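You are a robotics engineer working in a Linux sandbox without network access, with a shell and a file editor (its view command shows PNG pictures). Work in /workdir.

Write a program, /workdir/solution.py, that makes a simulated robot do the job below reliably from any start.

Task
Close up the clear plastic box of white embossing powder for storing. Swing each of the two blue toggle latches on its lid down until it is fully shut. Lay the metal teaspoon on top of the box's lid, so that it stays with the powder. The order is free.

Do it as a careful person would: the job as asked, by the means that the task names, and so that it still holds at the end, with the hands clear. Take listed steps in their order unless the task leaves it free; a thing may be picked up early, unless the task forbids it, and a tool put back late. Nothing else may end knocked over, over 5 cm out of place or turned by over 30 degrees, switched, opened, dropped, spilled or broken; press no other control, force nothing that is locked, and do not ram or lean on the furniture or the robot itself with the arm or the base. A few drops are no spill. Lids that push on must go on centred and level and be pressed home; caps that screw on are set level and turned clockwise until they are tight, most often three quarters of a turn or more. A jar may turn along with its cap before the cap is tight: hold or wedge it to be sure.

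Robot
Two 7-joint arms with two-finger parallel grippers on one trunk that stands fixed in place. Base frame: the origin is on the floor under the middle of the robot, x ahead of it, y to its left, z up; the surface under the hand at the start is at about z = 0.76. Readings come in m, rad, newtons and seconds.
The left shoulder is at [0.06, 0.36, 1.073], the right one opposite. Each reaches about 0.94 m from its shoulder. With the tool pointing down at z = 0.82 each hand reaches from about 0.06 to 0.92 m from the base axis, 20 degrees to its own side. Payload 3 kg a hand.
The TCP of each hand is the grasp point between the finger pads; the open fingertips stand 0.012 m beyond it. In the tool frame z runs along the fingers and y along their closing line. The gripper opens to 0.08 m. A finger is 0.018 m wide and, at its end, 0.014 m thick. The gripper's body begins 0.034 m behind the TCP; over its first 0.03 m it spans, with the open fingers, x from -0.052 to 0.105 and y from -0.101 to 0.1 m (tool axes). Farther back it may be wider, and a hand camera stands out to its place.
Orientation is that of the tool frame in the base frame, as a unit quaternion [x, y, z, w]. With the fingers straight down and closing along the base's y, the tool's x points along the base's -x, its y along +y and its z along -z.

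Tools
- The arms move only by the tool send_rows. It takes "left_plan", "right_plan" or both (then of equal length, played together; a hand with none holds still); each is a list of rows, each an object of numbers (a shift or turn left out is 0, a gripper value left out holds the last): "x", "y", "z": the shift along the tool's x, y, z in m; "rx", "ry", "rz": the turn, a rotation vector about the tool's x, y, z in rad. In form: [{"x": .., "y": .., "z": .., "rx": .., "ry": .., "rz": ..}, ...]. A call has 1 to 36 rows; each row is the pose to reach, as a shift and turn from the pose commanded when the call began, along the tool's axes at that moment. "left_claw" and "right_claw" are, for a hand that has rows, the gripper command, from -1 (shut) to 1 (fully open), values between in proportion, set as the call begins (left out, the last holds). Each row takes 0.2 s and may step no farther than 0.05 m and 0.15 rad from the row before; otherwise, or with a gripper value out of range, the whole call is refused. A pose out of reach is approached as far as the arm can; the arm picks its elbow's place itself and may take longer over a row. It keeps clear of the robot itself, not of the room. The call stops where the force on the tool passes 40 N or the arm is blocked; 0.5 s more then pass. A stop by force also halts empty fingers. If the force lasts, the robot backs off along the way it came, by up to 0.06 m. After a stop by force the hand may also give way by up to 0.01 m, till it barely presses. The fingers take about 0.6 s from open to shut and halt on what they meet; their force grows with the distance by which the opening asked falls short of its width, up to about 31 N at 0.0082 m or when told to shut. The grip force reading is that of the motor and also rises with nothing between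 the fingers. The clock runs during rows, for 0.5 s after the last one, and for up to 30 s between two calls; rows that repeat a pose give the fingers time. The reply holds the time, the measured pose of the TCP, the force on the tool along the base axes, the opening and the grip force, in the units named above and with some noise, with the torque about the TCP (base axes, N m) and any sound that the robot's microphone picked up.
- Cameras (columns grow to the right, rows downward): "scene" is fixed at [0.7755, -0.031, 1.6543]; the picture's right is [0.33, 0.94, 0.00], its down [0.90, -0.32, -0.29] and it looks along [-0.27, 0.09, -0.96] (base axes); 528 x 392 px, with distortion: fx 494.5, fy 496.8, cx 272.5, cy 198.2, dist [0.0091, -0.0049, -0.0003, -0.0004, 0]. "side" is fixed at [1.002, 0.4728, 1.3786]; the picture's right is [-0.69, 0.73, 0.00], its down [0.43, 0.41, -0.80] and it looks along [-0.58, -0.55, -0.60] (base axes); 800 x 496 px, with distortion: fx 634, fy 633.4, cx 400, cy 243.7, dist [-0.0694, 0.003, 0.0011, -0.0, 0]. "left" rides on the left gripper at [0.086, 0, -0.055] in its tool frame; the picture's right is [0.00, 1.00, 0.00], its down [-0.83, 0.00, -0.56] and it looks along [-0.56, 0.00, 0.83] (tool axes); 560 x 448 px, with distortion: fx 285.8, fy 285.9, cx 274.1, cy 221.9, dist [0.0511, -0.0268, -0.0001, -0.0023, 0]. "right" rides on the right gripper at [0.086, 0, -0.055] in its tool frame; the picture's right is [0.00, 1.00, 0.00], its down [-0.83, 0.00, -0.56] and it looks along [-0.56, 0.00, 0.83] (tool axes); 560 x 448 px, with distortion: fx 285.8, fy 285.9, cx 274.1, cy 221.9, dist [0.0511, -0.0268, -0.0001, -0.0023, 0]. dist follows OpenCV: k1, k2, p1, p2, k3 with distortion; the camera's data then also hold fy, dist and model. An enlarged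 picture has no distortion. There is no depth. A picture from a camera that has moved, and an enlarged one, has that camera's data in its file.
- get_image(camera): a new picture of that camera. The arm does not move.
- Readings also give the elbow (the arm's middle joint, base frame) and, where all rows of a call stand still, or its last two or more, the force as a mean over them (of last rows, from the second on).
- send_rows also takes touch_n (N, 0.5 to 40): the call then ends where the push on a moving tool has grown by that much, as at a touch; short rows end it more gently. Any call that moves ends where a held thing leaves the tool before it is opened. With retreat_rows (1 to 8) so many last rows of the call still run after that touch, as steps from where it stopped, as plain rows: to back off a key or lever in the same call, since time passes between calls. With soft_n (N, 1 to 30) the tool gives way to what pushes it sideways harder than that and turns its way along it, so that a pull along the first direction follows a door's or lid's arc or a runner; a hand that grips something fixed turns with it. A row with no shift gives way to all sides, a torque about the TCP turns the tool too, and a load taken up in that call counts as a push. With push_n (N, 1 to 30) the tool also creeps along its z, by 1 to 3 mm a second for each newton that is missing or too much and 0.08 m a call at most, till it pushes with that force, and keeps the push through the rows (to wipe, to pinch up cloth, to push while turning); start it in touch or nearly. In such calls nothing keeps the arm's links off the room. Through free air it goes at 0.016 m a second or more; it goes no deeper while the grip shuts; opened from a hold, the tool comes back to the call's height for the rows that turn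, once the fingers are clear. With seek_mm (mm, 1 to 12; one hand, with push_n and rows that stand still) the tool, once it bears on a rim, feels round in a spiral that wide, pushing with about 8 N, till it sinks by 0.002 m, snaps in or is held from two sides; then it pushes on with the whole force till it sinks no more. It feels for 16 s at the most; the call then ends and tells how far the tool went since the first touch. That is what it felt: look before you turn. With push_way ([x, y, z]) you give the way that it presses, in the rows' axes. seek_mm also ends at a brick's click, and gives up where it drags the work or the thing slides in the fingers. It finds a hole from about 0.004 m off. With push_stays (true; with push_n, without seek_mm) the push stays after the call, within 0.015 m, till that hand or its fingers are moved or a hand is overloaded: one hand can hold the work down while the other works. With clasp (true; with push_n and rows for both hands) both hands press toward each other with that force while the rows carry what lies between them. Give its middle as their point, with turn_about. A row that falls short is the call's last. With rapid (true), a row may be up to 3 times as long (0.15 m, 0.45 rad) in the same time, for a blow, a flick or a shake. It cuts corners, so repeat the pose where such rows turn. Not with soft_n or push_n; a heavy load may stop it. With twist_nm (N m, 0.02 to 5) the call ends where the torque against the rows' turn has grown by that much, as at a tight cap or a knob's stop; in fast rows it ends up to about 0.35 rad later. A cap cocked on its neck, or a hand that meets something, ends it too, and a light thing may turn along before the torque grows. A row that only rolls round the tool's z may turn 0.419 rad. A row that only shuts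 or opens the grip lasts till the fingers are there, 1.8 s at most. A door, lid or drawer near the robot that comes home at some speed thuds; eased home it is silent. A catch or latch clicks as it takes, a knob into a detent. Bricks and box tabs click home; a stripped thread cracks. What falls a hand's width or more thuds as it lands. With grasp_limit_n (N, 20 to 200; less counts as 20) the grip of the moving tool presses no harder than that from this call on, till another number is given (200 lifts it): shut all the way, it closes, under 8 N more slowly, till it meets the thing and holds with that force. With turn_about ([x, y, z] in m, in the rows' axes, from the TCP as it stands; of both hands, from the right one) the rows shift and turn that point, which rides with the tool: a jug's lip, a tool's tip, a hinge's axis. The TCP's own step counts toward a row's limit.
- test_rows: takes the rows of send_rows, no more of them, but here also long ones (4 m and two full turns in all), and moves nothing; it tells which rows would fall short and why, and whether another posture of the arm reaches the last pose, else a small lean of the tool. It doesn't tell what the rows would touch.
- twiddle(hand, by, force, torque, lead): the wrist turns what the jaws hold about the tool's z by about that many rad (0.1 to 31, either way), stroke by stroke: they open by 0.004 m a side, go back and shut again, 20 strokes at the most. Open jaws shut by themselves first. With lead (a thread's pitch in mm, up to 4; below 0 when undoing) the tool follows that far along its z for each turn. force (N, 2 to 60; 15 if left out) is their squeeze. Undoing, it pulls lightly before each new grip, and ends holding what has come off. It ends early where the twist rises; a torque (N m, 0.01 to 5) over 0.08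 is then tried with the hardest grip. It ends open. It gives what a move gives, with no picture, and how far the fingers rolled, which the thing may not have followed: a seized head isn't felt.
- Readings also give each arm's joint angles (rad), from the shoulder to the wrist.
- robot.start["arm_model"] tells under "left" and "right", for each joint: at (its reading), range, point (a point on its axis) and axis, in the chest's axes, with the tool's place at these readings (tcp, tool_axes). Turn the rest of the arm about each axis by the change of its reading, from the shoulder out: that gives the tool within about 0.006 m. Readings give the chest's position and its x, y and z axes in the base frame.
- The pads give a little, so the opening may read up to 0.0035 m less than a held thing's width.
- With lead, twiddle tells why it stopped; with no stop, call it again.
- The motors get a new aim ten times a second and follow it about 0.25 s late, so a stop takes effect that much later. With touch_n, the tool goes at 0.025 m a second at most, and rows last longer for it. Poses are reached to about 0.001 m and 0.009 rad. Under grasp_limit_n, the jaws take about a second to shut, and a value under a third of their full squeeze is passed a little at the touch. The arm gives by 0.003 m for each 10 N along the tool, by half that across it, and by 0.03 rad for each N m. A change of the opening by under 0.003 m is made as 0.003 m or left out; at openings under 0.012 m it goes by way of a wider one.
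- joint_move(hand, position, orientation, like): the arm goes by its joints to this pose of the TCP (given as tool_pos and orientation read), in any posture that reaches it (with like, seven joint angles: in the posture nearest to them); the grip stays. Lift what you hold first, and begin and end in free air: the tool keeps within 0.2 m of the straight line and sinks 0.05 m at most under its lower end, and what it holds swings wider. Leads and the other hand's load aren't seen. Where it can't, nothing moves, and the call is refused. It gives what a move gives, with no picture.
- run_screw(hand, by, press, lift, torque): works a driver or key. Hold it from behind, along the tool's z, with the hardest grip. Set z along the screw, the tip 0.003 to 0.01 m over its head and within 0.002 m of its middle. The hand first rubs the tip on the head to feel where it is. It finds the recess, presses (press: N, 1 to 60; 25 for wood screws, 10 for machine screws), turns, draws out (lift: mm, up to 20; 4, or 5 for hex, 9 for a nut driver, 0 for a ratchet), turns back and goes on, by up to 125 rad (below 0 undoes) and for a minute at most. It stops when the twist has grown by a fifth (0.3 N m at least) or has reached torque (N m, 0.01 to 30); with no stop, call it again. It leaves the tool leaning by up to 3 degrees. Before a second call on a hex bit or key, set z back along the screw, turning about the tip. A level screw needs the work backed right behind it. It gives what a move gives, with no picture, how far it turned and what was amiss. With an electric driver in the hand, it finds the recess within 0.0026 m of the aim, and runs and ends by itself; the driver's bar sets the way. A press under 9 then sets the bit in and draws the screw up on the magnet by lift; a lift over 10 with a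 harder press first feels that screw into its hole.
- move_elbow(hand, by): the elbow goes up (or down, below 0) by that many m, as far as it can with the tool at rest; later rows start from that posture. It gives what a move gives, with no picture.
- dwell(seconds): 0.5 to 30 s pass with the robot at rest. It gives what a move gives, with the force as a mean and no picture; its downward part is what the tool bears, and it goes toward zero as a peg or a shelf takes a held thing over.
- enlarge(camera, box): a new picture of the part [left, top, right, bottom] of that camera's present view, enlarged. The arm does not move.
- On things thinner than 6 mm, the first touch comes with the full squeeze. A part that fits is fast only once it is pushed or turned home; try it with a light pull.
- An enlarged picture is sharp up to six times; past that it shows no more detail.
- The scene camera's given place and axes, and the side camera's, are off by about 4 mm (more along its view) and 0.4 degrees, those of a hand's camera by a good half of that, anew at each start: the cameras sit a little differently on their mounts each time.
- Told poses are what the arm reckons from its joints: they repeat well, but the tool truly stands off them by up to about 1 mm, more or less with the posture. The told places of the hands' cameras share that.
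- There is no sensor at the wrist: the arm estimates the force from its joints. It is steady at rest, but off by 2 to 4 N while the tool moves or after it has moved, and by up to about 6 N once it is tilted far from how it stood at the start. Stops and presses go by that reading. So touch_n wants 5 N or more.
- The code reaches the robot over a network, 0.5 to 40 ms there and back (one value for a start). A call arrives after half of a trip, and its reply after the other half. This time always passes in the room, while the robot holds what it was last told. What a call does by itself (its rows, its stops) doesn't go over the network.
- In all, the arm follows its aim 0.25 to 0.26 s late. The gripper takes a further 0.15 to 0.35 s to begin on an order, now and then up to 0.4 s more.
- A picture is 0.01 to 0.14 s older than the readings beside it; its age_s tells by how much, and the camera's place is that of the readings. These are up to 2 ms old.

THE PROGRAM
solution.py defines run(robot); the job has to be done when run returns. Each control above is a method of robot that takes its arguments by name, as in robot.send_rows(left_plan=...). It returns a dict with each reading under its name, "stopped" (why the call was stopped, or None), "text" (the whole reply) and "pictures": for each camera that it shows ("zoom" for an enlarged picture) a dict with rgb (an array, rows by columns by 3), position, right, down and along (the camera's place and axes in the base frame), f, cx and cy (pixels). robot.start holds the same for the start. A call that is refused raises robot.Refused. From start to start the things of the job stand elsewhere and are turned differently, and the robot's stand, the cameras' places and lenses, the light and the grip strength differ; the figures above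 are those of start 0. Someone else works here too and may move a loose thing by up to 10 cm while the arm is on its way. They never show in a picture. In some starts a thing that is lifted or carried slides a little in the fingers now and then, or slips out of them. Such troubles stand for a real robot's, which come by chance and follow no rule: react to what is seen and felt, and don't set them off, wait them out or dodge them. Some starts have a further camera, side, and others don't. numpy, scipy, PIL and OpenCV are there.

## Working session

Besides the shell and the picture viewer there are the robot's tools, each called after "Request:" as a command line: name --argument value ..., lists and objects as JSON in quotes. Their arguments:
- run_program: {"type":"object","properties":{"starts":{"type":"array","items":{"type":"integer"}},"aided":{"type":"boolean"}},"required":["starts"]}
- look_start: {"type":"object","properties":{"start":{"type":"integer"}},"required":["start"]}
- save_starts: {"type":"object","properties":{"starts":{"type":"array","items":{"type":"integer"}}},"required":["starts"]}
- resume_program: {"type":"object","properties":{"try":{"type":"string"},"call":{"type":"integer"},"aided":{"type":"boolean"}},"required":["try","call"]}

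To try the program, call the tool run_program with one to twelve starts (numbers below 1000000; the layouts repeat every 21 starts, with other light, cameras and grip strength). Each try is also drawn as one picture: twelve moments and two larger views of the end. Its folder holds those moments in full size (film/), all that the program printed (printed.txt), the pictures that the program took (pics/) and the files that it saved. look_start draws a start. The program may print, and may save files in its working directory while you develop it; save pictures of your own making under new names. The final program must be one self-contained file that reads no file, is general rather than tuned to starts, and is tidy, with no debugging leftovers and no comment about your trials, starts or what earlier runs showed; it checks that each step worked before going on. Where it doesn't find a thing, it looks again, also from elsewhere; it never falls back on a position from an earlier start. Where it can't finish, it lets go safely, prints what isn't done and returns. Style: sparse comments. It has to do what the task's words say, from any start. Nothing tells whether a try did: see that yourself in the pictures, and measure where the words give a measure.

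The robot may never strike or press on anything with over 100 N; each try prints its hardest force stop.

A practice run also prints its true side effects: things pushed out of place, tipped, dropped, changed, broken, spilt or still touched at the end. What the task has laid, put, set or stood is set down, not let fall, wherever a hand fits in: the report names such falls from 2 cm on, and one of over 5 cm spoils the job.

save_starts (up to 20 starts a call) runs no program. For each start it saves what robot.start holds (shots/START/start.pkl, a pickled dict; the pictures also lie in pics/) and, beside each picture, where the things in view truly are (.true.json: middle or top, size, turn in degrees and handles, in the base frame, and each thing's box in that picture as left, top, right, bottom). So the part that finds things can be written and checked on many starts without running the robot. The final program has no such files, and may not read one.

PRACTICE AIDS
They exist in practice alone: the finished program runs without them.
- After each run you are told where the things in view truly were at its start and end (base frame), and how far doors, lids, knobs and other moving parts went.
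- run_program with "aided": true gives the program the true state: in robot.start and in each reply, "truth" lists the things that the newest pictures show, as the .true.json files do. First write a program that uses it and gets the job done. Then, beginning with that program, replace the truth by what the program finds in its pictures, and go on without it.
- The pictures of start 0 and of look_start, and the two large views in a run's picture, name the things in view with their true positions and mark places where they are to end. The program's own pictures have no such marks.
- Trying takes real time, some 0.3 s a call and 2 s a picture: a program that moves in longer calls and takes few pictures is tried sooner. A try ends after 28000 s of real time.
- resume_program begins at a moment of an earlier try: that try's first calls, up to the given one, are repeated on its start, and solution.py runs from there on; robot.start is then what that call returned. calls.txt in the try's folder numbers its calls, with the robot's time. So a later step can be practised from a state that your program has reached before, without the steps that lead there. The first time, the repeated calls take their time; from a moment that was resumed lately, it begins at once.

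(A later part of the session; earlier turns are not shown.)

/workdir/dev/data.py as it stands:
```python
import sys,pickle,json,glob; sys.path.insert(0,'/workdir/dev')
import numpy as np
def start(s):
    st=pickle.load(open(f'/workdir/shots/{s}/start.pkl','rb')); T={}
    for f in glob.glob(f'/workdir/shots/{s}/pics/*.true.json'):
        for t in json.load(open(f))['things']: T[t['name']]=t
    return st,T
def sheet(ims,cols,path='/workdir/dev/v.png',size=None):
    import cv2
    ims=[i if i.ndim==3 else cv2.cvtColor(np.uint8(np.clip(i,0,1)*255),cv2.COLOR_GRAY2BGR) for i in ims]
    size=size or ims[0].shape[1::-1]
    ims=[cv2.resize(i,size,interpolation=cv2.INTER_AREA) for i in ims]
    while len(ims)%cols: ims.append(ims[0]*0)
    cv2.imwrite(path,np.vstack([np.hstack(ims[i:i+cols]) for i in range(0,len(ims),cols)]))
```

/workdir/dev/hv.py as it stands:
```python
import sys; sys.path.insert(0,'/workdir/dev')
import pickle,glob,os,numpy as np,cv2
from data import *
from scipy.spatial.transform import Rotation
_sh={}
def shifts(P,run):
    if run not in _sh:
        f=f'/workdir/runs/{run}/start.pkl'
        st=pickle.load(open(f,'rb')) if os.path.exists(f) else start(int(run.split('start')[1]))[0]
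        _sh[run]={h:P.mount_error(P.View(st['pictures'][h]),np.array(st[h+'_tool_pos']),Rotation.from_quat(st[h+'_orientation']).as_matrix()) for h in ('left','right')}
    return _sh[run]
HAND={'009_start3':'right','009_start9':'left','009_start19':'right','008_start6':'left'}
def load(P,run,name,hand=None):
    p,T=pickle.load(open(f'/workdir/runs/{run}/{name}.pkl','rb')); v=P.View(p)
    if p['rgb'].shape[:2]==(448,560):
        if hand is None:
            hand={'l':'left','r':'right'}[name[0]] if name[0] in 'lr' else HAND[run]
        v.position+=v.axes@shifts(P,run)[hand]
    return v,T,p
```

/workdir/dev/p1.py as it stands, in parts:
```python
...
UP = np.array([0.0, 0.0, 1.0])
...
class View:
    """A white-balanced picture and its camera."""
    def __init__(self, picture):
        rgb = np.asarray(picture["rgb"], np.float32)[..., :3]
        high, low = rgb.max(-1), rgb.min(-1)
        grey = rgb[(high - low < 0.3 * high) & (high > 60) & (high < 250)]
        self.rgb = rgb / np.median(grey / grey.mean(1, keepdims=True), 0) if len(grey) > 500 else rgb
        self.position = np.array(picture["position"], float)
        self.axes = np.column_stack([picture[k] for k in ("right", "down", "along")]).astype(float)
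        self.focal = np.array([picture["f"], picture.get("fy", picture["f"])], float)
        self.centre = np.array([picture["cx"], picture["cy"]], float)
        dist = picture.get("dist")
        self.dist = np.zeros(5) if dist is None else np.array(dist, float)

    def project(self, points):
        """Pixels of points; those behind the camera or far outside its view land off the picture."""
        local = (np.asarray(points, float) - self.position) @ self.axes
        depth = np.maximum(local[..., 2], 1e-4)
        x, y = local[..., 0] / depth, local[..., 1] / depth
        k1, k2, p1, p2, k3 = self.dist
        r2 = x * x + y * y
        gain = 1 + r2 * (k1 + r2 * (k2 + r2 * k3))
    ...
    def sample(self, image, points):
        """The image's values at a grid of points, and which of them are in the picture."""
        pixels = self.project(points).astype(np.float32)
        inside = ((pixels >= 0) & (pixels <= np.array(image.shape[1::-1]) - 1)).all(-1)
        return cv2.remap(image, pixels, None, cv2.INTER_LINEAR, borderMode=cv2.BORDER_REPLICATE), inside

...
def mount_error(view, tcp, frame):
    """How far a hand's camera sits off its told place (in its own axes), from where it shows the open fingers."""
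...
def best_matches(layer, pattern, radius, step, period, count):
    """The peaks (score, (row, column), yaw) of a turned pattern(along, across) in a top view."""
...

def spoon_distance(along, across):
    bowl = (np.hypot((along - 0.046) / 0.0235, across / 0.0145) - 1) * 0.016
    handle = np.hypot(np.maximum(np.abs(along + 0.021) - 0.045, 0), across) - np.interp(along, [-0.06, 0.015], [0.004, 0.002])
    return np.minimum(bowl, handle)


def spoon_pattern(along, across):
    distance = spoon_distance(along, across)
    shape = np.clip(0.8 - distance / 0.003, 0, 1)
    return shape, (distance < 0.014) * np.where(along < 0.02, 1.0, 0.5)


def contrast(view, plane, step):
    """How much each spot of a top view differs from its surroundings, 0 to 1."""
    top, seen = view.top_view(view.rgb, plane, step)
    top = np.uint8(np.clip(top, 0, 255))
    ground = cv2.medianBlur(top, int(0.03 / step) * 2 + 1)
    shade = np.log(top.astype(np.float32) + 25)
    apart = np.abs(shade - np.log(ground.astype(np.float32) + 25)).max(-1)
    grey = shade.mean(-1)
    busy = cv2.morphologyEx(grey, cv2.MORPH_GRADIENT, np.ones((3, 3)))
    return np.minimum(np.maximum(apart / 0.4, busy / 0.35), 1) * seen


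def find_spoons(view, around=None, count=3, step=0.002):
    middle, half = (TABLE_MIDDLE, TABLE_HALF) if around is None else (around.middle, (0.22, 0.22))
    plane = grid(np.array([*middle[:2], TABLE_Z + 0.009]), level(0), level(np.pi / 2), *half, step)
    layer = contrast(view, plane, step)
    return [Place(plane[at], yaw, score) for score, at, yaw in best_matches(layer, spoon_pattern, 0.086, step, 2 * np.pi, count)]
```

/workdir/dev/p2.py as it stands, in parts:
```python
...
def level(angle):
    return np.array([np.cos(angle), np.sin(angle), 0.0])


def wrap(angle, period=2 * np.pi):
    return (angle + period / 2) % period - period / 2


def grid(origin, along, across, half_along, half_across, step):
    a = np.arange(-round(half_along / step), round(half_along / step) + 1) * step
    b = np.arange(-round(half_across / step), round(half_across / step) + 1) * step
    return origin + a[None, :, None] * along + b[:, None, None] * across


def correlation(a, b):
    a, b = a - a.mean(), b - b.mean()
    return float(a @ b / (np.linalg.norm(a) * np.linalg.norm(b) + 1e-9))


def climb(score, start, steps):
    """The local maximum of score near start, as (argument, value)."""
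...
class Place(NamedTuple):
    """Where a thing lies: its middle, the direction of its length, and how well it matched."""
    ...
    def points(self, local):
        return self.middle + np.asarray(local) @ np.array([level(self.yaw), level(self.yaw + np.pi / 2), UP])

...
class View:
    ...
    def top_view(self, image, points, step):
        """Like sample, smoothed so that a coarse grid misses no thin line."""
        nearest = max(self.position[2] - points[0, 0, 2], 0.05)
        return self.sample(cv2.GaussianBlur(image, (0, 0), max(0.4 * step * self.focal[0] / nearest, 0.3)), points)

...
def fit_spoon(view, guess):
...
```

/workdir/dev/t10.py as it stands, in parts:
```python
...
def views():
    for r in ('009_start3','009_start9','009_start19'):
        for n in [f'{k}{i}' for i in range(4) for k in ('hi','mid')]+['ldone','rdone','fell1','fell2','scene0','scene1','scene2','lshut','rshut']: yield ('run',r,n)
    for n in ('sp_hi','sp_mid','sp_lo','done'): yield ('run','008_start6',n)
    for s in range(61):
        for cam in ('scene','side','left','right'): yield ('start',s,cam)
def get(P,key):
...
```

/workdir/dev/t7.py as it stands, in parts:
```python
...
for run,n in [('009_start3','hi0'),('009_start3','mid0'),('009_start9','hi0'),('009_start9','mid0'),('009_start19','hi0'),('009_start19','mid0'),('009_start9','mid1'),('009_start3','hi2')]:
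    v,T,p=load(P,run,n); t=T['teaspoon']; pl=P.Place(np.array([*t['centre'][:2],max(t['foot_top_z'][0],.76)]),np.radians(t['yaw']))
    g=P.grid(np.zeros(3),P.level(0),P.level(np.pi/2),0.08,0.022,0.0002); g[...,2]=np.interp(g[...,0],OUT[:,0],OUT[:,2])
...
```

```bash
cd /workdir/dev; cat > t11.py <<'E'
from t10 import *
import itertools
def feats(v,mid,yaw):
    step=0.001
    local=P.grid(np.zeros(3),P.level(0),P.level(np.pi/2),0.11,0.05,step)
    pl=P.Place(mid,yaw)
    top,seen=v.top_view(v.rgb,pl.points(local),step); top=np.uint8(np.clip(top,0,255))
    ground=cv2.medianBlur(top,45); sh=np.log(top.astype(np.float32)+25)
    apart=np.abs(sh-np.log(ground.astype(np.float32)+25)).max(-1)
    lay=np.minimum(apart/0.35,1)
    lay=cv2.morphologyEx(lay,cv2.MORPH_CLOSE,np.ones((3,3)))*seen
    spots=P.grid(np.zeros(3),P.level(0),P.level(np.pi/2),0.09,0.03,step)
    a,b=spots[...,0],spots[...,1]; d=P.spoon_distance(a,b); shape,win=P.spoon_pattern(a,b); win=win>0
    def warp(im,q):
        cells=np.float32((P.Place(np.array([q[0],q[1],0]),q[2]).points(spots)-local[0,0])[...,:2]/step)
        return cv2.remap(im,cells,None,cv2.INTER_LINEAR)
    q,ncc=P.climb(lambda q:P.correlation(warp(lay,q)[win],shape[win]),[0,0,0],np.array([.002,.001,.02]))
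    L=warp(lay,q); S=warp(np.float32(seen),q); C=warp(np.float32(top),q)
    bowl=(d<0)&(a>0.022); ring=(d>0.005)&(d<0.012)
    hs=[(d<0)&(a>lo)&(a<lo+0.03) for lo in (-0.07,-0.04,-0.01)]
    hf=[L[m].mean() for m in hs]
    sides=[L[ring&(a>-0.07)&(a<0.015)&(b*s>0)].mean() for s in (-1,1)]
    br=[L[ring&(a>0.02)&(a<0.068)&(b*s>0)].mean() for s in (-1,1)]
    end=L[(a<-0.076)&(a>-0.088)&(np.abs(b)<0.004)].mean(); tip=L[(a>0.075)&(a<0.087)&(np.abs(b)<0.006)].mean()
    sat=(C.max(-1)-C.min(-1))/(C.max(-1)+15); G=np.log(C.mean(-1)+25)
    inner=(d<-0.003)&(a>0.022)
    fine=P.Place(pl.points([q[0],q[1],0]),yaw+q[2])
    e=Q.fit_spoon(v,Q.Place(*fine))
    bg=np.abs(np.log(np.median(C[ring&(a<0.015)&(b>0)],0)+25)-np.log(np.median(C[ring&(a<0.015)&(b<0)],0)+25)).max()
    return fine,dict(ncc=ncc,bowl=L[bowl].mean(),hmin=min(hf),hmean=np.mean(hf),smax=max(sides),smean=np.mean(sides),brmax=max(br),brmean=np.mean(br),end=end,tip=tip,sat=np.median(sat[d<0]),satb=np.median(sat[bowl]),var=G[inner].std(),lum=np.median(C[bowl].mean(-1))/np.median(v.rgb),eb=e[2][0],eh=e[2][1],bg=bg,seen=S[d<0].mean())
def job(items):
    v,t=get(P,items[0][0]); out=[]
    for key,mid,yaw,score,t in items:
        fine,f=feats(v,mid,yaw); f['coarse']=score
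        e=(fine.middle-np.array(t['centre'])); u=P.level(np.radians(t['yaw']))
        out.append((key,fine,f,(e@u,np.cross(u,e)[2],P.wrap(fine.yaw-np.radians(t['yaw'])))))
    return out
if __name__=='__main__':
    R=pickle.load(open('cands.pkl','rb'))
    with Pool(2) as p: F=sum(p.map(job,[list(g) for k,g in itertools.groupby(R,key=lambda r:r[0])]),[])
    pickle.dump(F,open('feats.pkl','wb'))
E
time python t11.py
cat > t12.py <<'E'
import pickle,numpy as np,p1
np.set_printoptions(precision=2,suppress=True,linewidth=200)
F=pickle.load(open('feats.pkl','rb')); names=list(F[0][2]); X=np.array([[f[2][n] for n in names] for f in F]); E=np.array([f[3] for f in F])
pos=(np.abs(E[:,0])<0.025)&(np.abs(E[:,1])<0.02)&(np.abs(E[:,2])<0.2); neg=np.hypot(E[:,0],E[:,1])>0.08
print(pos.sum(),neg.sum())
for i,n in enumerate(names): print(n.ljust(7),np.percentile(X[pos,i],[0,3,10,50,90,97,100]),np.percentile(X[neg,i],[0,3,10,50,90,97,100]))
from scipy.optimize import minimize
m=pos|neg; Z=(X-X[m].mean(0))/X[m].std(0); y=np.where(pos,1,-1)
w=minimize(lambda w:np.logaddexp(0,-y[m]*(Z[m]@w[1:]+w[0])).sum()+0.5*w[1:]@w[1:],np.zeros(len(names)+1)).x
print(dict(zip(names,w[1:].round(2)))); s=Z@w[1:]+w[0]
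print(np.sort(s[pos])[:15],np.sort(s[neg])[-15:])
E
python t12.py
```

```text
142 2194
ncc     [0.45 0.58 0.67 0.81 0.93 0.94 0.95] [0.07 0.26 0.37 0.51 0.64 0.68 0.74]
bowl    [0.54 0.63 0.68 0.83 0.9  0.92 0.93] [0.03 0.14 0.21 0.41 0.73 0.85 0.99]
hmin    [0.   0.19 0.27 0.63 0.84 0.92 0.96] [0.   0.05 0.11 0.33 0.74 0.92 1.  ]
hmean   [0.43 0.48 0.61 0.77 0.91 0.94 0.98] [0.   0.11 0.19 0.41 0.84 0.96 1.  ]
smax    [0.05 0.07 0.08 0.12 0.2  0.26 0.45] [0.   0.04 0.07 0.17 0.31 0.43 0.83]
smean   [0.05 0.06 0.07 0.09 0.16 0.22 0.37] [0.   0.03 0.05 0.12 0.23 0.34 0.64]
brmax   [0.07 0.1  0.11 0.19 0.46 0.58 0.79] [0.02 0.05 0.09 0.19 0.39 0.54 0.87]
brmean  [0.07 0.09 0.1  0.15 0.3  0.41 0.71] [0.01 0.04 0.06 0.13 0.29 0.38 0.72]
end     [0.   0.   0.02 0.03 0.09 0.3  0.71] [0.   0.   0.   0.26 0.68 0.97 1.  ]
tip     [0.02 0.02 0.03 0.06 0.32 0.68 0.86] [0.   0.   0.02 0.15 0.46 0.87 1.  ]
sat     [0.02 0.02 0.03 0.04 0.06 0.07 0.07] [0.   0.01 0.02 0.18 0.37 0.38 0.6 ]
satb    [0.02 0.03 0.03 0.05 0.06 0.07 0.08] [0.   0.01 0.02 0.12 0.36 0.37 0.65]
var     [0.14 0.17 0.19 0.23 0.27 0.28 0.32] [0.01 0.08 0.11 0.21 0.48 0.64 0.75]
lum     [0.53 0.55 0.57 0.63 0.7  0.75 0.87] [0.09 0.13 0.27 0.66 1.   1.21 1.57]
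eb      [0.09 0.14 0.18 0.29 0.39 0.42 0.43] [-0.09 -0.05  0.02  0.07  0.13  0.16  0.26]
eh      [0.1  0.12 0.18 0.28 0.36 0.42 0.48] [-0.19 -0.04  0.08  0.18  0.25  0.29  0.42]
bg      [0.   0.   0.01 0.04 0.1  0.15 0.64] [0.   0.04 0.2  0.64 1.05 1.55 1.69]
seen    [0.85 1.   1.   1.   1.   1.   1.  ] [0.55 0.95 1.   1.   1.   1.   1.  ]
coarse  [0.49 0.56 0.62 0.72 0.84 0.85 0.87] [0.37 0.51 0.53 0.6  0.67 0.71 0.82]
{'ncc': np.float64(2.42), 'bowl': np.float64(0.19), 'hmin': np.float64(-0.84), 'hmean': np.float64(0.52), 'smax': np.float64(-0.48), 'smean': np.float64(0.35), 'brmax': np.float64(0.19), 'brmean': np.float64(0.75), 'end': np.float64(-0.89), 'tip': np.float64(-0.27), 'sat': np.float64(-1.05), 'satb': np.float64(-0.9), 'var': np.float64(-1.18), 'lum': np.float64(0.44), 'eb': np.float64(1.93), 'eh': np.float64(0.94), 'bg': np.float64(-1.42), 'seen': np.float64(0.03), 'coarse': np.float64(0.25)}
[-1.38 -1.12 -0.21  0.29  0.36  0.4   0.7   0.83  0.96  1.01  1.02  1.22  1.23  1.31  1.42] [-2.05 -2.04 -1.94 -1.85 -1.62 -1.49 -1.47 -1.34 -1.23 -1.14 -0.28 -0.18  0.22  0.55  0.69]
real	1m46.455s
user	3m13.465s
sys	0m6.010s
```

```bash
cd /workdir/dev; cat >> t12.py <<'E'
print('-----')
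D={n:X[:,i] for i,n in enumerate(names)}
gate=(D['sat']<0.12)&(D['satb']<0.12)&(D['bowl']>0.48)&(D['var']>0.1)&(D['hmean']>0.35)
print((gate&pos).sum(),(gate&neg).sum())
for nm,s in (('ncc',D['ncc']),('ncc+eb',D['ncc']+D['eb']),('ncc+eb+eh/2',D['ncc']+D['eb']+D['eh']/2),('ncc+sqrt',D['ncc']+np.sqrt(np.clip(D['eb']*D['eh'],0,1))),('ncc-end',D['ncc']-0.2*D['end'])):
    print(nm,np.sort(s[pos&gate])[:16],np.sort(s[neg&gate])[-12:])
s=D['ncc']+D['eb']
print(names)
for i in np.argsort(-s*(neg&gate))[:10]: print('N',F[i][0],F[i][1].middle[:2],X[i])
for i in np.argsort(s+10*~(pos&gate))[:14]: print('P',F[i][0],F[i][1].middle[:2],X[i])
keys={f[0] for f in F}; got={F[i][0] for i in np.where(pos)[0]}
print('missed',sorted([k[1:] for k in keys-got if k[0]=='run' and 'shut' not in k[2]]),[k[1:] for k in sorted(keys-got) if k[2] in('scene','side')])
E
python t12.py | sed -n '/-----/,$p'
```

```text
-----
142 305
ncc [0.45 0.54 0.56 0.57 0.57 0.61 0.61 0.63 0.63 0.64 0.64 0.66 0.66 0.66 0.67 0.67] [0.69 0.7  0.7  0.7  0.7  0.7  0.71 0.71 0.72 0.72 0.72 0.72]
ncc+eb [0.7  0.75 0.76 0.78 0.81 0.83 0.83 0.84 0.84 0.84 0.84 0.86 0.87 0.87 0.87 0.87] [0.81 0.81 0.83 0.84 0.85 0.85 0.86 0.86 0.88 0.89 0.9  0.92]
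ncc+eb+eh/2 [0.75 0.87 0.89 0.92 0.92 0.94 0.94 0.94 0.95 0.97 0.97 0.98 0.98 1.   1.01 1.01] [0.92 0.92 0.96 0.96 0.96 0.97 0.97 0.97 0.97 0.98 0.99 1.  ]
ncc+sqrt [0.7  0.74 0.8  0.8  0.84 0.85 0.85 0.85 0.86 0.86 0.88 0.88 0.89 0.89 0.9  0.9 ] [0.84 0.85 0.86 0.87 0.87 0.88 0.88 0.89 0.89 0.89 0.9  0.9 ]
ncc-end [0.41 0.45 0.53 0.55 0.57 0.61 0.61 0.62 0.62 0.63 0.63 0.65 0.65 0.66 0.66 0.66] [0.65 0.66 0.67 0.68 0.68 0.69 0.69 0.7  0.7  0.71 0.71 0.71]
['ncc', 'bowl', 'hmin', 'hmean', 'smax', 'smean', 'brmax', 'brmean', 'end', 'tip', 'sat', 'satb', 'var', 'lum', 'eb', 'eh', 'bg', 'seen', 'coarse']
N ('start', 5, 'scene') [0.49 0.33] [0.72 0.88 0.88 0.96 0.33 0.28 0.17 0.15 0.07 0.05 0.04 0.04 0.13 0.38 0.19 0.17 0.1  1.   0.6 ]
N ('start', 21, 'scene') [0.5  0.37] [0.72 0.84 0.82 0.93 0.25 0.21 0.18 0.14 0.05 0.04 0.03 0.03 0.18 0.42 0.18 0.13 0.06 1.   0.62]
N ('start', 52, 'side') [ 0.17 -0.45] [0.67 0.86 0.11 0.41 0.06 0.05 0.24 0.2  0.24 0.02 0.04 0.03 0.17 0.2  0.22 0.2  1.17 1.   0.61]
N ('start', 46, 'scene') [0.61 0.25] [0.7  0.86 0.73 0.9  0.28 0.26 0.19 0.17 0.25 0.06 0.02 0.02 0.16 0.37 0.17 0.18 0.05 1.   0.61]
N ('start', 24, 'side') [0.22 0.67] [0.65 0.72 0.04 0.41 0.11 0.11 0.21 0.13 0.02 0.03 0.03 0.02 0.4  0.24 0.22 0.12 0.94 1.   0.61]
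N ('start', 29, 'scene') [ 0.4  -0.34] [0.71 0.87 0.34 0.41 0.1  0.1  0.35 0.34 0.17 0.14 0.02 0.02 0.49 0.25 0.15 0.23 0.97 1.   0.73]
N ('start', 26, 'side') [ 0.34 -0.66] [0.7  0.71 0.4  0.52 0.11 0.07 0.26 0.15 0.02 0.01 0.04 0.04 0.32 0.27 0.15 0.25 1.32 1.   0.66]
N ('run', '009_start9', 'mid0') [0.48 0.54] [0.7  0.73 0.38 0.59 0.27 0.16 0.13 0.08 0.   0.36 0.02 0.01 0.38 0.32 0.15 0.25 0.42 1.   0.6 ]
N ('start', 2, 'scene') [0.49 0.48] [0.63 0.81 0.73 0.76 0.18 0.11 0.52 0.27 0.03 0.05 0.03 0.05 0.27 0.22 0.2  0.25 0.02 1.   0.64]
N ('start', 47, 'side') [0.22 0.45] [0.65 0.76 0.35 0.41 0.16 0.12 0.36 0.23 0.06 0.03 0.02 0.02 0.14 0.25 0.18 0.27 0.97 1.   0.78]
P ('start', 14, 'side') [0.36 0.02] [0.61 0.72 0.21 0.61 0.19 0.17 0.57 0.32 0.02 0.03 0.02 0.02 0.18 0.63 0.09 0.1  0.08 1.   0.61]
P ('run', '009_start3', 'mid3') [ 0.43 -0.  ] [0.45 0.64 0.8  0.83 0.17 0.16 0.57 0.52 0.03 0.86 0.03 0.04 0.16 0.57 0.3  0.28 0.01 1.   0.57]
P ('run', '008_start6', 'sp_mid') [ 0.26 -0.23] [0.63 0.7  0.33 0.43 0.2  0.14 0.38 0.22 0.05 0.04 0.03 0.03 0.29 0.75 0.13 0.22 0.01 1.   0.6 ]
P ('run', '009_start19', 'hi1') [0.68 0.07] [0.57 0.8  0.78 0.91 0.34 0.32 0.36 0.32 0.11 0.81 0.05 0.05 0.19 0.72 0.2  0.48 0.05 1.   0.56]
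P ('run', '008_start6', 'sp_lo') [ 0.26 -0.23] [0.54 0.68 0.16 0.45 0.18 0.16 0.57 0.33 0.06 0.02 0.02 0.02 0.26 0.76 0.26 0.47 0.09 1.   0.49]
P ('run', '009_start3', 'mid0') [0.3 0.2] [0.63 0.56 0.76 0.87 0.08 0.07 0.33 0.26 0.04 0.32 0.02 0.03 0.19 0.67 0.2  0.22 0.02 1.   0.63]
P ('start', 5, 'side') [ 0.34 -0.04] [0.69 0.68 0.36 0.58 0.15 0.11 0.1  0.1  0.09 0.22 0.03 0.04 0.19 0.67 0.15 0.27 0.05 1.   0.71]
P ('start', 11, 'scene') [ 0.38 -0.3 ] [0.72 0.58 0.6  0.82 0.08 0.06 0.22 0.14 0.04 0.14 0.02 0.02 0.19 0.87 0.12 0.27 0.01 1.   0.68]
P ('start', 21, 'side') [ 0.35 -0.07] [0.66 0.74 0.2  0.62 0.19 0.13 0.57 0.3  0.07 0.02 0.04 0.05 0.22 0.61 0.18 0.19 0.16 1.   0.6 ]
P ('start', 1, 'side') [0.32 0.02] [0.66 0.7  0.19 0.48 0.2  0.17 0.27 0.25 0.03 0.09 0.03 0.03 0.18 0.59 0.18 0.2  0.12 1.   0.6 ]
P ('run', '009_start19', 'mid0') [0.25 0.12] [0.61 0.6  0.85 0.93 0.19 0.13 0.59 0.4  0.02 0.06 0.04 0.04 0.16 0.67 0.23 0.27 0.02 1.   0.58]
P ('start', 0, 'side') [ 0.36 -0.07] [0.64 0.77 0.14 0.62 0.18 0.13 0.64 0.34 0.02 0.02 0.04 0.05 0.21 0.72 0.23 0.12 0.14 1.   0.57]
P ('start', 24, 'side') [0.3  0.21] [0.67 0.54 0.44 0.69 0.1  0.07 0.17 0.14 0.05 0.18 0.04 0.03 0.16 0.65 0.2  0.29 0.02 1.   0.63]
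P ('start', 43, 'side') [0.33 0.03] [0.73 0.8  0.27 0.56 0.14 0.14 0.23 0.19 0.02 0.06 0.03 0.04 0.2  0.61 0.14 0.1  0.06 1.   0.64]
missed [('009_start19', 'ldone'), ('009_start19', 'mid1'), ('009_start19', 'rdone'), ('009_start3', 'fell1'), ('009_start3', 'ldone'), ('009_start3', 'mid2'), ('009_start3', 'rdone'), ('009_start9', 'hi1'), ('009_start9', 'ldone'), ('009_start9', 'mid1'), ('009_start9', 'rdone')] [(6, 'scene'), (6, 'side'), (7, 'side'), (10, 'side'), (12, 'side'), (18, 'side'), (19, 'side'), (27, 'side'), (28, 'side'), (30, 'scene'), (35, 'side'), (38, 'side'), (39, 'side'), (40, 'side'), (41, 'side'), (42, 'side'), (45, 'side'), (46, 'side'), (48, 'scene'), (48, 'side'), (49, 'side'), (51, 'side')]
```

```bash
cd /workdir/dev; python - <<'E'
from data import *
st,T=start(0)
top={}
for s in range(21):
    for n,t in start(s)[1].items():
        if 'foot_top_z' in t: top.setdefault(n,[]).append((t['foot_top_z'][1],*t['centre'][:2]))
for n,v in top.items(): v=np.array(v); print(n,v.min(0),v.max(0))
s=open('p1.py').read()
a=s.index('def spoon_distance')
s=s[:a]+'''def spoon_distance(along, across):
    bowl = (np.hypot((along - 0.0455) / 0.0235, across / 0.0145) - 1) * 0.016
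    half_width = np.interp(along, [-0.06, 0.015], [0.004, 0.002])
    return np.minimum(bowl, np.hypot(np.maximum(np.abs(along + 0.021) - 0.046, 0), across) - half_width)


def spoon_pattern(along, across):
    distance = spoon_distance(along, across)
    return np.clip(0.8 - distance / 0.003, 0, 1), (distance < 0.014) * np.where(along < 0.02, 1.0, 0.5)

K=dict(sat=0.25,ap=0.35,med=45,cl=3)
def metal(view, plane, step):
    """A top view, how much each spot of it is grey and unlike its surroundings (0 to 1), and what is seen."""
    top, seen = view.top_view(view.rgb, plane, step)
    ground = cv2.medianBlur(np.uint8(np.clip(top, 0, 255)), int(K['med']))
    apart = np.abs(np.log((np.minimum(top, 255) + 25) / (ground + np.float32(25)))).max(-1)
    grey = np.clip((K['sat'] - np.ptp(top, axis=-1) / (top.max(-1) + 15)) / 0.1, 0, 1)
    layer = cv2.morphologyEx(np.minimum(apart / K['ap'], 1) * grey, cv2.MORPH_CLOSE, np.ones((int(K['cl']),)*2))
    return top, layer * seen, seen


def fit_spoon(view, guess):
    """The spoon near a guess, scored by its shape and marked down for what a steel spoon doesn't show."""
    step = 0.001
    around = grid(np.zeros(3), level(0), level(np.pi / 2), 0.11, 0.05, step)
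    around[..., 2] = np.interp(around[..., 0], [-0.07, 0.015], [-0.005, 0.003])
    top, layer, seen = metal(view, guess.points(around), step)
    spots = grid(np.zeros(3), level(0), level(np.pi / 2), 0.09, 0.03, step)
    along, across = spots[..., 0], spots[..., 1]
    shape, window = spoon_pattern(along, across)

    def warp(image, pose):
        cells = (Place(np.array([*pose[:2], 0]), pose[2]).points(spots) - around[0, 0])[..., :2] / step
        return cv2.remap(np.float32(image), np.float32(cells), None, cv2.INTER_LINEAR)

    def match(pose):
        used = (window > 0) & (warp(seen, pose) > 0.9)
        return correlation(warp(layer, pose)[used], shape[used]) if used.sum() > 0.6 * np.count_nonzero(window) else 0.0

    pose, score = climb(match, np.zeros(3), np.array([0.002, 0.001, 0.02]))
    top, layer, seen = (warp(image, pose) for image in (top, layer, seen))
    distance = spoon_distance(along, across)
    a,b,d,L=along,across,distance,layer
    shade=np.log(top.mean(-1)+25)
    bowl=(d<0)&(a>0.022); ring=(d>0.005)&(d<0.012)
    hf=[L[(d<0)&(a>lo)&(a<lo+0.03)].mean() for lo in (-0.07,-0.04,-0.01)]
    f=dict(ncc=score,bowl=L[bowl].mean(),hmin=min(hf),hmean=np.mean(hf),end=L[(a<-0.076)&(a>-0.088)&(np.abs(b)<0.004)].mean(),
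           var=shade[(d<-0.003)&(a>0.022)].std(),lum=np.median(top[bowl])/np.median(view.rgb),
           bg=abs(np.median(shade[ring&(b>0)])-np.median(shade[ring&(b<0)])),
           bgh=abs(np.median(shade[ring&(b>0)&(a<0.015)])-np.median(shade[ring&(b<0)&(a<0.015)])),
           sat=np.median((np.ptp(top,axis=-1)/(top.max(-1)+15))[d<0]),seen=seen[d<0].mean())
    return Place(guess.points([*pose[:2], 0]), wrap(guess.yaw + pose[2]), score),f


def find_spoons(view, middle, half, count=6):
    plane = grid(middle + 0.009 * UP, level(0), level(np.pi / 2), *half, 0.001)
    layer = cv2.blur(metal(view, plane, 0.001)[1], (3, 3))[::2, ::2]
    return [fit_spoon(view,Place(plane[::2, ::2][at], yaw, score)) for score, at, yaw in best_matches(layer, spoon_pattern, 0.086, 0.002, 2 * np.pi, count)]
'''
s=s.replace('''        self.dist = np.zeros(5) if dist is None else np.array(dist, float)
''','''        self.dist = np.zeros(5) if dist is None else np.array(dist, float)
        self.clear = np.ones(rgb.shape[:2], np.uint8)

    def hide_fingers(self, tcp, frame, opening):
        for side in (-1, 1):
            corners = [(x, side * (opening / 2 + y), z) for x in (-0.01, 0.01)
                       for y, z in ((-0.005, 0.013), (0.016, 0.013), (-0.005, -0.016), (0.005, -0.034), (0.05, -0.034))]
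            cv2.fillConvexPoly(self.clear, cv2.convexHull(np.int32(self.project(tcp + np.array(corners) @ frame.T))), 0)
''')
s=s.replace('''        inside = ((pixels >= 0) & (pixels <= np.array(image.shape[1::-1]) - 1)).all(-1)
''','''        inside = cv2.remap(self.clear, pixels, None, cv2.INTER_NEAREST) > 0
''')
open('p3.py','w').write(s)
E
cat > t13.py <<'E'
from hv import *; import p3 as P, time
from t10 import views
from multiprocessing import Pool
cv2.setNumThreads(1)
for a in sys.argv[2:]: P.K[a.split("=")[0]]=float(a.split("=")[1])
def tool(p):
    ax=np.column_stack([p[k] for k in ('right','down','along')]); C=np.array([[0,1,0],[-0.8290,0,-0.5592],[-0.5592,0,0.8290]]).T
    R=ax@C.T; return np.array(p['position'])-R@[0.086,0,-0.055],R
def get(key):
    kind,a,b=key; w=0.08
    if kind=='run':
        v,T,p=load(P,a,b,hand=None if b[0] in 'lr' else HAND[a])
        if 'mid' in b or b=='sp_lo': w=0.04
    else:
        st,T=start(a)
        if b not in st['pictures']: return None,None
        p=st['pictures'][b]; v=P.View(p)
        if b in ('left','right'): v.position+=v.axes@P.mount_error(v,*tool(p))
    if v.rgb.shape[:2]==(448,560): v.hide_fingers(*tool(p),w)
    return v,T.get('teaspoon')
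def work(key):
    v,t=get(key)
    if t is None: return []
    c=np.array(t['centre']); z=0.819 if c[2]>0.8 or 'shut' in key[2] else 0.76
    if v.rgb.shape[:2]==(448,560): mid,half=np.array([*(v.position+v.axes[:,2]*0.15)[:2],z]),(0.3,0.3)
    else: mid,half=np.array([0.56,0,z]),(0.45,0.75)
    if z>0.8: mid,half=np.array([0.7,0.02,z]),(0.13,0.13)
    out=[]; u=P.level(np.radians(t['yaw']))
    for fine,f in P.find_spoons(v,mid,half):
        e=fine.middle-c; out.append((key,tuple(fine),f,(e@u,np.cross(u,e)[2],P.wrap(fine.yaw-np.radians(t['yaw'])))))
    return out
if __name__=='__main__':
    V=[k for k in views() if sys.argv[1]=='all' or k[0]=='run']
    with Pool(2) as p: F=sum(p.map(work,V),[])
    pickle.dump(F,open('feats.pkl','wb'))
E
cat > t14.py <<'E'
import pickle,numpy as np
np.set_printoptions(precision=2,suppress=True,linewidth=200)
F=pickle.load(open('feats.pkl','rb')); names=list(F[0][2]); X=np.array([[f[2][n] for n in names] for f in F]); E=np.array([f[3] for f in F])
pos=(np.abs(E[:,0])<0.025)&(np.abs(E[:,1])<0.02)&(np.abs(E[:,2])<0.2); neg=np.hypot(E[:,0],E[:,1])>0.08
D={n:X[:,i] for i,n in enumerate(names)}
print(pos.sum(),neg.sum())
for i,n in enumerate(names): print(n.ljust(7),np.percentile(X[pos,i],[0,3,10,50,90,97,100]),np.percentile(X[neg,i],[0,3,10,50,90,97,100]))
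r=lambda x:np.maximum(x,0)
s=D['ncc']-r(0.6-D['bowl'])-r(0.45-D['hmean'])-r(0.55-D['lum'])-r(D['bg']-0.25)*0.5-2*r(0.14-D['var'])
print(names)
for i in np.argsort(-s*neg)[:10]: print('N %.2f'%s[i],F[i][0][1:],F[i][1][0][:2],X[i])
for i in np.argsort(s+10*~pos)[:16]: print('P %.2f'%s[i],F[i][0][1:],F[i][1][0][:2],X[i])
keys={f[0] for f in F}; got={F[i][0] for i in np.where(pos)[0]}
print('missed',sorted([k[1:] for k in keys-got if k[0]=='run' and 'shut' not in k[2]]),[k[1:] for k in sorted(keys-got) if k[2] in('scene','side')])
m=pos&np.array([f[0][0]=='run' and 'scene' not in f[0][2] for f in F]); print(np.percentile(E[m]*[1000,1000,57.3],[0,10,50,90,100],axis=0).T)
E
time python t13.py all; python t14.py
```

```text
teaspoon [ 0.774  0.252 -0.303] [0.774 0.473 0.37 ]
powder box lid [ 0.819  0.681 -0.033] [0.819 0.731 0.067]
powder tray [0.78  0.665 0.22 ] [0.78  0.715 0.32 ]
heat tool [ 0.821  0.712 -0.35 ] [ 0.821  0.762 -0.25 ]
large clear stamp [ 0.776  0.595 -0.255] [ 0.776  0.645 -0.155]
anti-static powder brush [ 0.805  0.742 -0.181] [ 0.805  0.792 -0.081]
embossing powder box [ 0.815  0.681 -0.033] [0.815 0.731 0.067]
card front [0.76 0.85 0.22] [0.76 0.85 0.32]
cross-lock tweezers [ 0.776  0.757 -0.441] [ 0.776  0.807 -0.34 ]
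craft mat [ 0.763  0.75  -0.2  ] [ 0.763  0.8   -0.1  ]
brush cap [ 0.788  0.748 -0.127] [ 0.788  0.798 -0.027]
heart tag [ 0.763  0.803 -0.144] [ 0.763  0.853 -0.094]
ink pad lid [ 0.78   0.833 -0.035] [ 0.78   0.883 -0.035]
watermark ink pad [ 0.777  0.883 -0.035] [ 0.777  0.883 -0.035]
stamp scrubber [0.774 0.88  0.42 ] [0.774 0.88  0.42 ]
158 1552
ncc     [0.   0.   0.56 0.79 0.93 0.94 0.95] [0.   0.   0.   0.57 0.66 0.7  0.84]
bowl    [0.   0.55 0.65 0.82 0.9  0.92 0.93] [0.   0.01 0.1  0.53 0.78 0.86 0.98]
hmin    [0.   0.   0.12 0.56 0.81 0.86 0.95] [0.   0.   0.   0.3  0.97 1.   1.  ]
hmean   [0.   0.04 0.48 0.74 0.9  0.93 0.98] [0.   0.   0.07 0.5  0.99 1.   1.  ]
end     [0.   0.   0.   0.03 0.08 0.24 0.41] [0.   0.   0.   0.03 0.77 1.   1.  ]
var     [0.02 0.17 0.19 0.23 0.27 0.29 0.31] [0.   0.04 0.09 0.2  0.44 0.53 0.71]
lum     [0.53 0.55 0.57 0.63 0.74 0.8  1.24] [0.   0.15 0.19 0.85 1.19 1.29 1.57]
bg      [0.   0.   0.01 0.04 0.1  0.15 0.2 ] [0.   0.   0.02 0.15 0.51 0.82 1.58]
bgh     [0.   0.   0.01 0.04 0.12 0.16 0.34] [0.   0.   0.01 0.15 0.55 0.88 1.93]
sat     [0.01 0.02 0.03 0.04 0.06 0.07 0.11] [0.   0.01 0.01 0.04 0.14 0.25 0.38]
seen    [0.18 0.67 0.89 1.   1.   1.   1.  ] [0.24 0.47 0.71 1.   1.   1.   1.  ]
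['ncc', 'bowl', 'hmin', 'hmean', 'end', 'var', 'lum', 'bg', 'bgh', 'sat', 'seen']
N 0.72 (45, 'side') [ 0.3  -0.21] [0.73 0.9  0.3  0.44 0.16 0.19 0.57 0.08 0.01 0.02 1.  ]
N 0.71 (3, 'left') [0.66 0.08] [0.71 0.7  0.03 0.62 0.   0.23 0.84 0.04 0.07 0.1  1.  ]
N 0.71 (19, 'scene') [ 0.78 -0.35] [0.71 0.76 0.28 0.66 0.   0.35 0.59 0.14 0.05 0.14 1.  ]
N 0.71 (32, 'left') [0.66 0.04] [0.71 0.79 0.04 0.66 0.   0.22 0.88 0.02 0.21 0.06 1.  ]
N 0.70 (28, 'scene') [ 0.56 -0.52] [0.75 0.56 0.23 0.54 0.   0.2  1.02 0.02 0.   0.02 0.91]
N 0.70 ('009_start19', 'scene1') [ 0.78 -0.35] [0.7  0.69 0.24 0.6  0.   0.33 0.61 0.13 0.04 0.16 1.  ]
N 0.70 ('009_start19', 'scene2') [ 0.78 -0.35] [0.7  0.7  0.26 0.6  0.   0.33 0.59 0.12 0.03 0.16 1.  ]
N 0.69 (19, 'side') [ 0.86 -0.43] [0.69 0.77 0.99 1.   0.08 0.37 1.17 0.12 0.09 0.01 1.  ]
N 0.69 ('009_start19', 'scene0') [ 0.78 -0.35] [0.69 0.69 0.28 0.61 0.   0.33 0.59 0.13 0.06 0.16 1.  ]
N 0.69 (1, 'side') [ 0.71 -0.48] [0.7  0.59 0.99 0.99 0.85 0.42 1.13 0.05 0.03 0.01 0.88]
P -0.86 (51, 'left') [0.48 0.36] [0.   0.   0.   0.43 0.02 0.02 1.24 0.02 0.03 0.01 0.18]
P -0.60 ('009_start19', 'fell2') [0.44 0.01] [0.   0.   0.49 0.8  0.02 0.23 0.66 0.01 0.01 0.04 0.3 ]
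P -0.45 (20, 'left') [ 0.43 -0.07] [0.   0.62 0.   0.   0.   0.23 0.66 0.   0.   0.02 0.66]
P -0.44 ('008_start6', 'sp_hi') [ 0.26 -0.23] [0.   0.72 0.   0.01 0.   0.26 0.73 0.05 0.04 0.05 0.67]
P -0.43 ('009_start9', 'fell1') [ 0.6  -0.04] [0.   0.8  0.   0.02 0.   0.29 0.78 0.01 0.02 0.05 0.67]
P -0.41 ('008_start6', 'done') [0.68 0.02] [0.   0.91 0.   0.04 0.   0.27 0.8  0.04 0.11 0.07 0.68]
P -0.41 ('009_start9', 'hi0') [0.46 0.37] [0.   0.75 0.   0.04 0.   0.22 0.56 0.14 0.31 0.02 0.7 ]
P -0.41 ('009_start9', 'hi1') [0.73 0.02] [0.   0.89 0.   0.04 0.   0.26 0.79 0.04 0.1  0.05 0.68]
P -0.41 ('009_start9', 'hi3') [ 0.51 -0.04] [0.   0.85 0.   0.04 0.   0.28 0.68 0.04 0.05 0.04 0.68]
P -0.40 (34, 'right') [0.43 0.07] [0.   0.81 0.   0.05 0.   0.27 0.58 0.1  0.16 0.04 0.69]
P -0.39 ('009_start9', 'fell2') [ 0.51 -0.03] [0.   0.84 0.   0.06 0.   0.27 0.7  0.12 0.15 0.03 0.69]
P -0.37 ('009_start9', 'hi2') [ 0.6  -0.05] [0.   0.82 0.   0.08 0.   0.28 0.8  0.07 0.13 0.06 0.69]
P -0.14 (55, 'right') [0.43 0.07] [0.   0.51 0.   0.39 0.   0.31 0.71 0.15 0.14 0.04 0.55]
P -0.05 (11, 'right') [ 0.38 -0.3 ] [0.   0.55 0.14 0.62 0.   0.25 0.7  0.   0.01 0.03 0.68]
P 0.34 (38, 'side') [0.31 0.14] [0.48 0.46 0.3  0.73 0.04 0.17 0.69 0.14 0.06 0.02 1.  ]
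P 0.50 (51, 'side') [0.48 0.36] [0.59 0.71 0.16 0.59 0.08 0.09 0.61 0.09 0.05 0.02 1.  ]
missed [('009_start19', 'fell1'), ('009_start19', 'hi0'), ('009_start19', 'hi1'), ('009_start19', 'hi2'), ('009_start19', 'hi3'), ('009_start19', 'ldone'), ('009_start19', 'rdone'), ('009_start3', 'hi0'), ('009_start3', 'hi1'), ('009_start3', 'hi2'), ('009_start3', 'hi3'), ('009_start3', 'ldone'), ('009_start3', 'mid2'), ('009_start3', 'rdone'), ('009_start9', 'ldone'), ('009_start9', 'rdone')] [(7, 'side'), (12, 'side'), (40, 'side'), (45, 'side'), (48, 'scene'), (48, 'side')]
[[-9.44 -3.59  2.38  5.33  8.41]
 [-9.76 -3.12 -1.06  2.38  4.22]
 [-6.   -3.38 -0.4   3.08  8.  ]]
real	3m28.298s
user	6m23.987s
sys	0m10.452s
```

```bash
cd /workdir/dev; sed -i 's/(0.005, -0.034), (0.05, -0.034))\]/(0.005, -0.034), (0.032, -0.027))]/' p3.py; cat > t15.py <<'E'
import sys; sys.argv=['x','run']
from t13 import *
ims=[]
for key in [('run','009_start9','hi0'),('run','009_start19','mid0'),('run','008_start6','sp_lo'),('start',3,'left')]:
    v,t=get(key); im=np.uint8(np.clip(v.rgb,0,255))[:,:,::-1].copy(); im[v.clear==0,2]=200; ims.append(im)
sheet(ims,2)
E
python t15.py
```

```text
(no output)
```

View /workdir/dev/v.png

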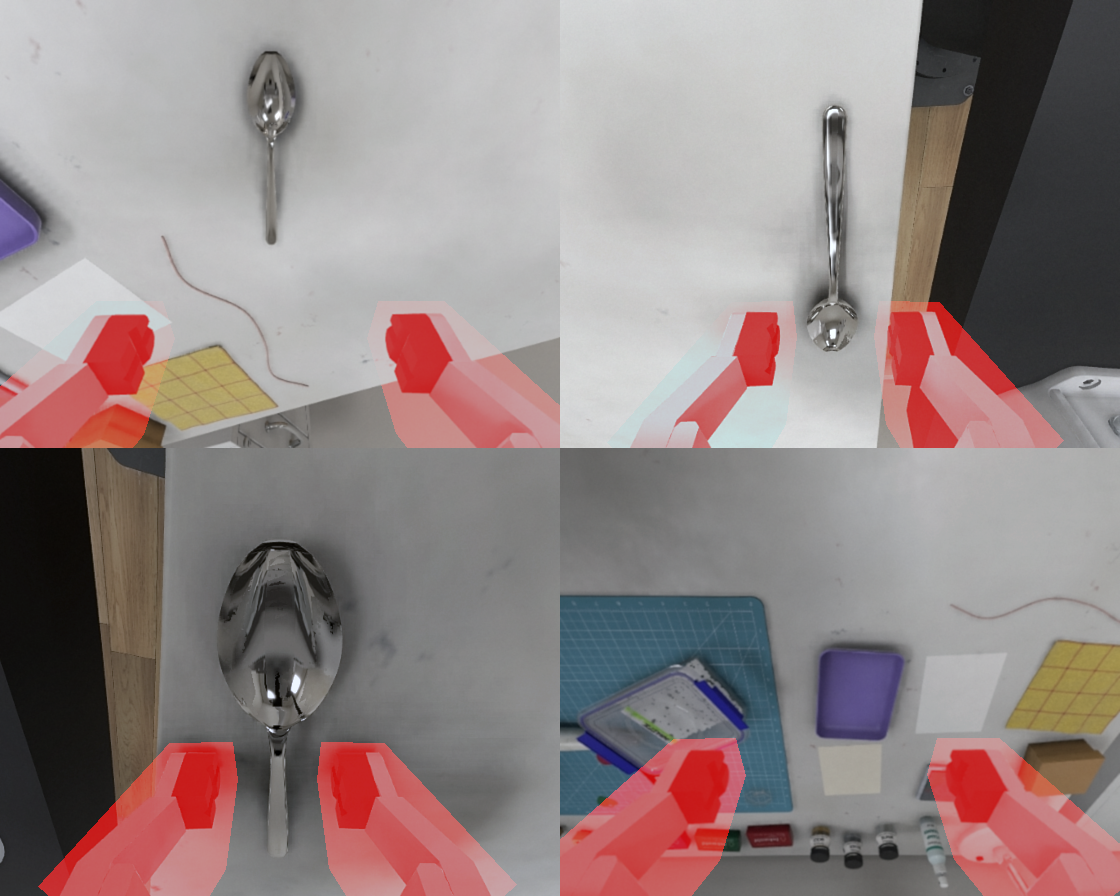

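```bash
cd /workdir/dev; time python t13.py all; python t14.py
```

```text
174 1549
ncc     [0.   0.49 0.62 0.8  0.93 0.94 0.95] [0.   0.37 0.5  0.58 0.65 0.7  0.84]
bowl    [0.   0.56 0.65 0.81 0.89 0.91 0.93] [0.   0.11 0.2  0.57 0.81 0.88 0.98]
hmin    [0.   0.02 0.21 0.59 0.81 0.85 0.95] [0.   0.   0.01 0.43 0.99 1.   1.  ]
hmean   [0.   0.43 0.52 0.75 0.9  0.92 0.98] [0.   0.04 0.22 0.63 1.   1.   1.  ]
end     [0.   0.   0.02 0.03 0.09 0.24 0.41] [0.   0.   0.   0.09 0.94 1.   1.  ]
var     [0.09 0.17 0.18 0.23 0.27 0.28 0.31] [0.01 0.08 0.11 0.22 0.49 0.54 0.86]
lum     [0.53 0.55 0.57 0.64 0.74 0.79 0.88] [0.   0.15 0.18 0.81 1.16 1.28 1.58]
bg      [0.   0.   0.   0.03 0.1  0.15 0.2 ] [0.   0.01 0.03 0.2  0.5  0.84 1.58]
bgh     [0.   0.   0.01 0.04 0.11 0.16 0.35] [0.   0.01 0.03 0.2  0.59 0.89 1.7 ]
sat     [0.01 0.02 0.03 0.04 0.06 0.07 0.11] [0.   0.01 0.01 0.03 0.11 0.16 0.27]
seen    [0.33 0.73 1.   1.   1.   1.   1.  ] [0.26 0.71 0.92 1.   1.   1.   1.  ]
['ncc', 'bowl', 'hmin', 'hmean', 'end', 'var', 'lum', 'bg', 'bgh', 'sat', 'seen']
N 0.72 (45, 'side') [ 0.3  -0.21] [0.73 0.9  0.3  0.44 0.16 0.19 0.57 0.08 0.01 0.02 1.  ]
N 0.71 (3, 'left') [0.66 0.08] [0.71 0.7  0.03 0.62 0.   0.23 0.84 0.04 0.07 0.1  1.  ]
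N 0.71 (19, 'scene') [ 0.78 -0.35] [0.71 0.76 0.28 0.66 0.   0.35 0.59 0.14 0.05 0.14 1.  ]
N 0.70 (28, 'scene') [ 0.56 -0.52] [0.75 0.56 0.23 0.54 0.   0.2  1.02 0.02 0.   0.02 0.91]
N 0.70 ('009_start19', 'scene1') [ 0.78 -0.35] [0.7  0.69 0.24 0.6  0.   0.33 0.61 0.13 0.04 0.16 1.  ]
N 0.70 ('009_start19', 'scene2') [ 0.78 -0.35] [0.7  0.7  0.26 0.6  0.   0.33 0.59 0.12 0.03 0.16 1.  ]
N 0.69 (19, 'side') [ 0.86 -0.43] [0.69 0.77 0.99 1.   0.08 0.37 1.17 0.12 0.09 0.01 1.  ]
N 0.69 (32, 'left') [0.66 0.04] [0.69 0.78 0.03 0.66 0.   0.25 0.85 0.04 0.22 0.07 1.  ]
N 0.69 ('009_start19', 'scene0') [ 0.78 -0.35] [0.69 0.69 0.28 0.61 0.   0.33 0.59 0.13 0.06 0.16 1.  ]
N 0.69 (1, 'side') [ 0.71 -0.48] [0.7  0.59 0.99 0.99 0.85 0.42 1.13 0.05 0.03 0.01 0.88]
P -0.60 (34, 'left') [0.43 0.07] [0.   0.   0.76 0.86 0.05 0.21 0.61 0.01 0.02 0.02 0.33]
P -0.45 (20, 'left') [ 0.43 -0.07] [0.   0.72 0.   0.   0.   0.26 0.59 0.01 0.   0.02 0.66]
P -0.43 (2, 'left') [0.47 0.06] [0.   0.57 0.   0.05 0.   0.24 0.77 0.08 0.08 0.01 0.72]
P -0.40 (34, 'right') [0.43 0.07] [0.   0.81 0.   0.05 0.   0.27 0.58 0.1  0.16 0.04 0.69]
P -0.14 (55, 'right') [0.43 0.07] [0.   0.51 0.   0.39 0.   0.31 0.71 0.15 0.14 0.04 0.55]
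P 0.32 (34, 'left') [0.43 0.09] [0.81 0.11 0.72 0.81 0.05 0.23 0.63 0.05 0.02 0.02 0.42]
P 0.34 (38, 'side') [0.31 0.14] [0.48 0.46 0.3  0.73 0.04 0.17 0.69 0.14 0.06 0.02 1.  ]
P 0.50 (51, 'side') [0.48 0.36] [0.59 0.71 0.16 0.59 0.08 0.09 0.61 0.09 0.05 0.02 1.  ]
P 0.53 ('009_start3', 'mid0') [0.29 0.21] [0.57 0.56 0.61 0.79 0.24 0.18 0.76 0.05 0.06 0.01 0.99]
P 0.54 ('008_start6', 'sp_lo') [ 0.26 -0.23] [0.54 0.69 0.28 0.51 0.03 0.26 0.77 0.02 0.07 0.03 1.  ]
P 0.56 ('009_start9', 'mid1') [0.73 0.03] [0.56 0.91 0.4  0.5  0.31 0.25 0.75 0.01 0.01 0.11 1.  ]
P 0.57 (40, 'scene') [0.25 0.13] [0.57 0.8  0.45 0.75 0.02 0.28 0.65 0.08 0.07 0.03 1.  ]
P 0.57 ('009_start3', 'mid3') [ 0.44 -0.  ] [0.57 0.65 0.62 0.8  0.03 0.19 0.64 0.07 0.03 0.03 1.  ]
P 0.58 ('009_start19', 'mid1') [0.68 0.07] [0.58 0.63 0.62 0.86 0.21 0.19 0.75 0.   0.03 0.07 1.  ]
P 0.59 ('009_start9', 'hi0') [0.47 0.37] [0.82 0.74 0.   0.23 0.   0.21 0.56 0.11 0.   0.04 0.78]
P 0.60 (41, 'side') [ 0.44 -0.09] [0.6  0.75 0.12 0.58 0.02 0.24 0.55 0.02 0.06 0.03 1.  ]
missed [('009_start3', 'ldone'), ('009_start3', 'mid2'), ('009_start3', 'rdone')] [(7, 'side'), (12, 'side'), (40, 'side'), (45, 'side'), (48, 'scene'), (48, 'side')]
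[[-9.44 -3.97  1.41  3.96  8.41]
 [-3.97 -2.25 -0.84  0.83  4.22]
 [-2.45 -0.91  0.16  1.57  4.27]]
real	3m21.112s
user	6m18.781s
sys	0m9.281s
```

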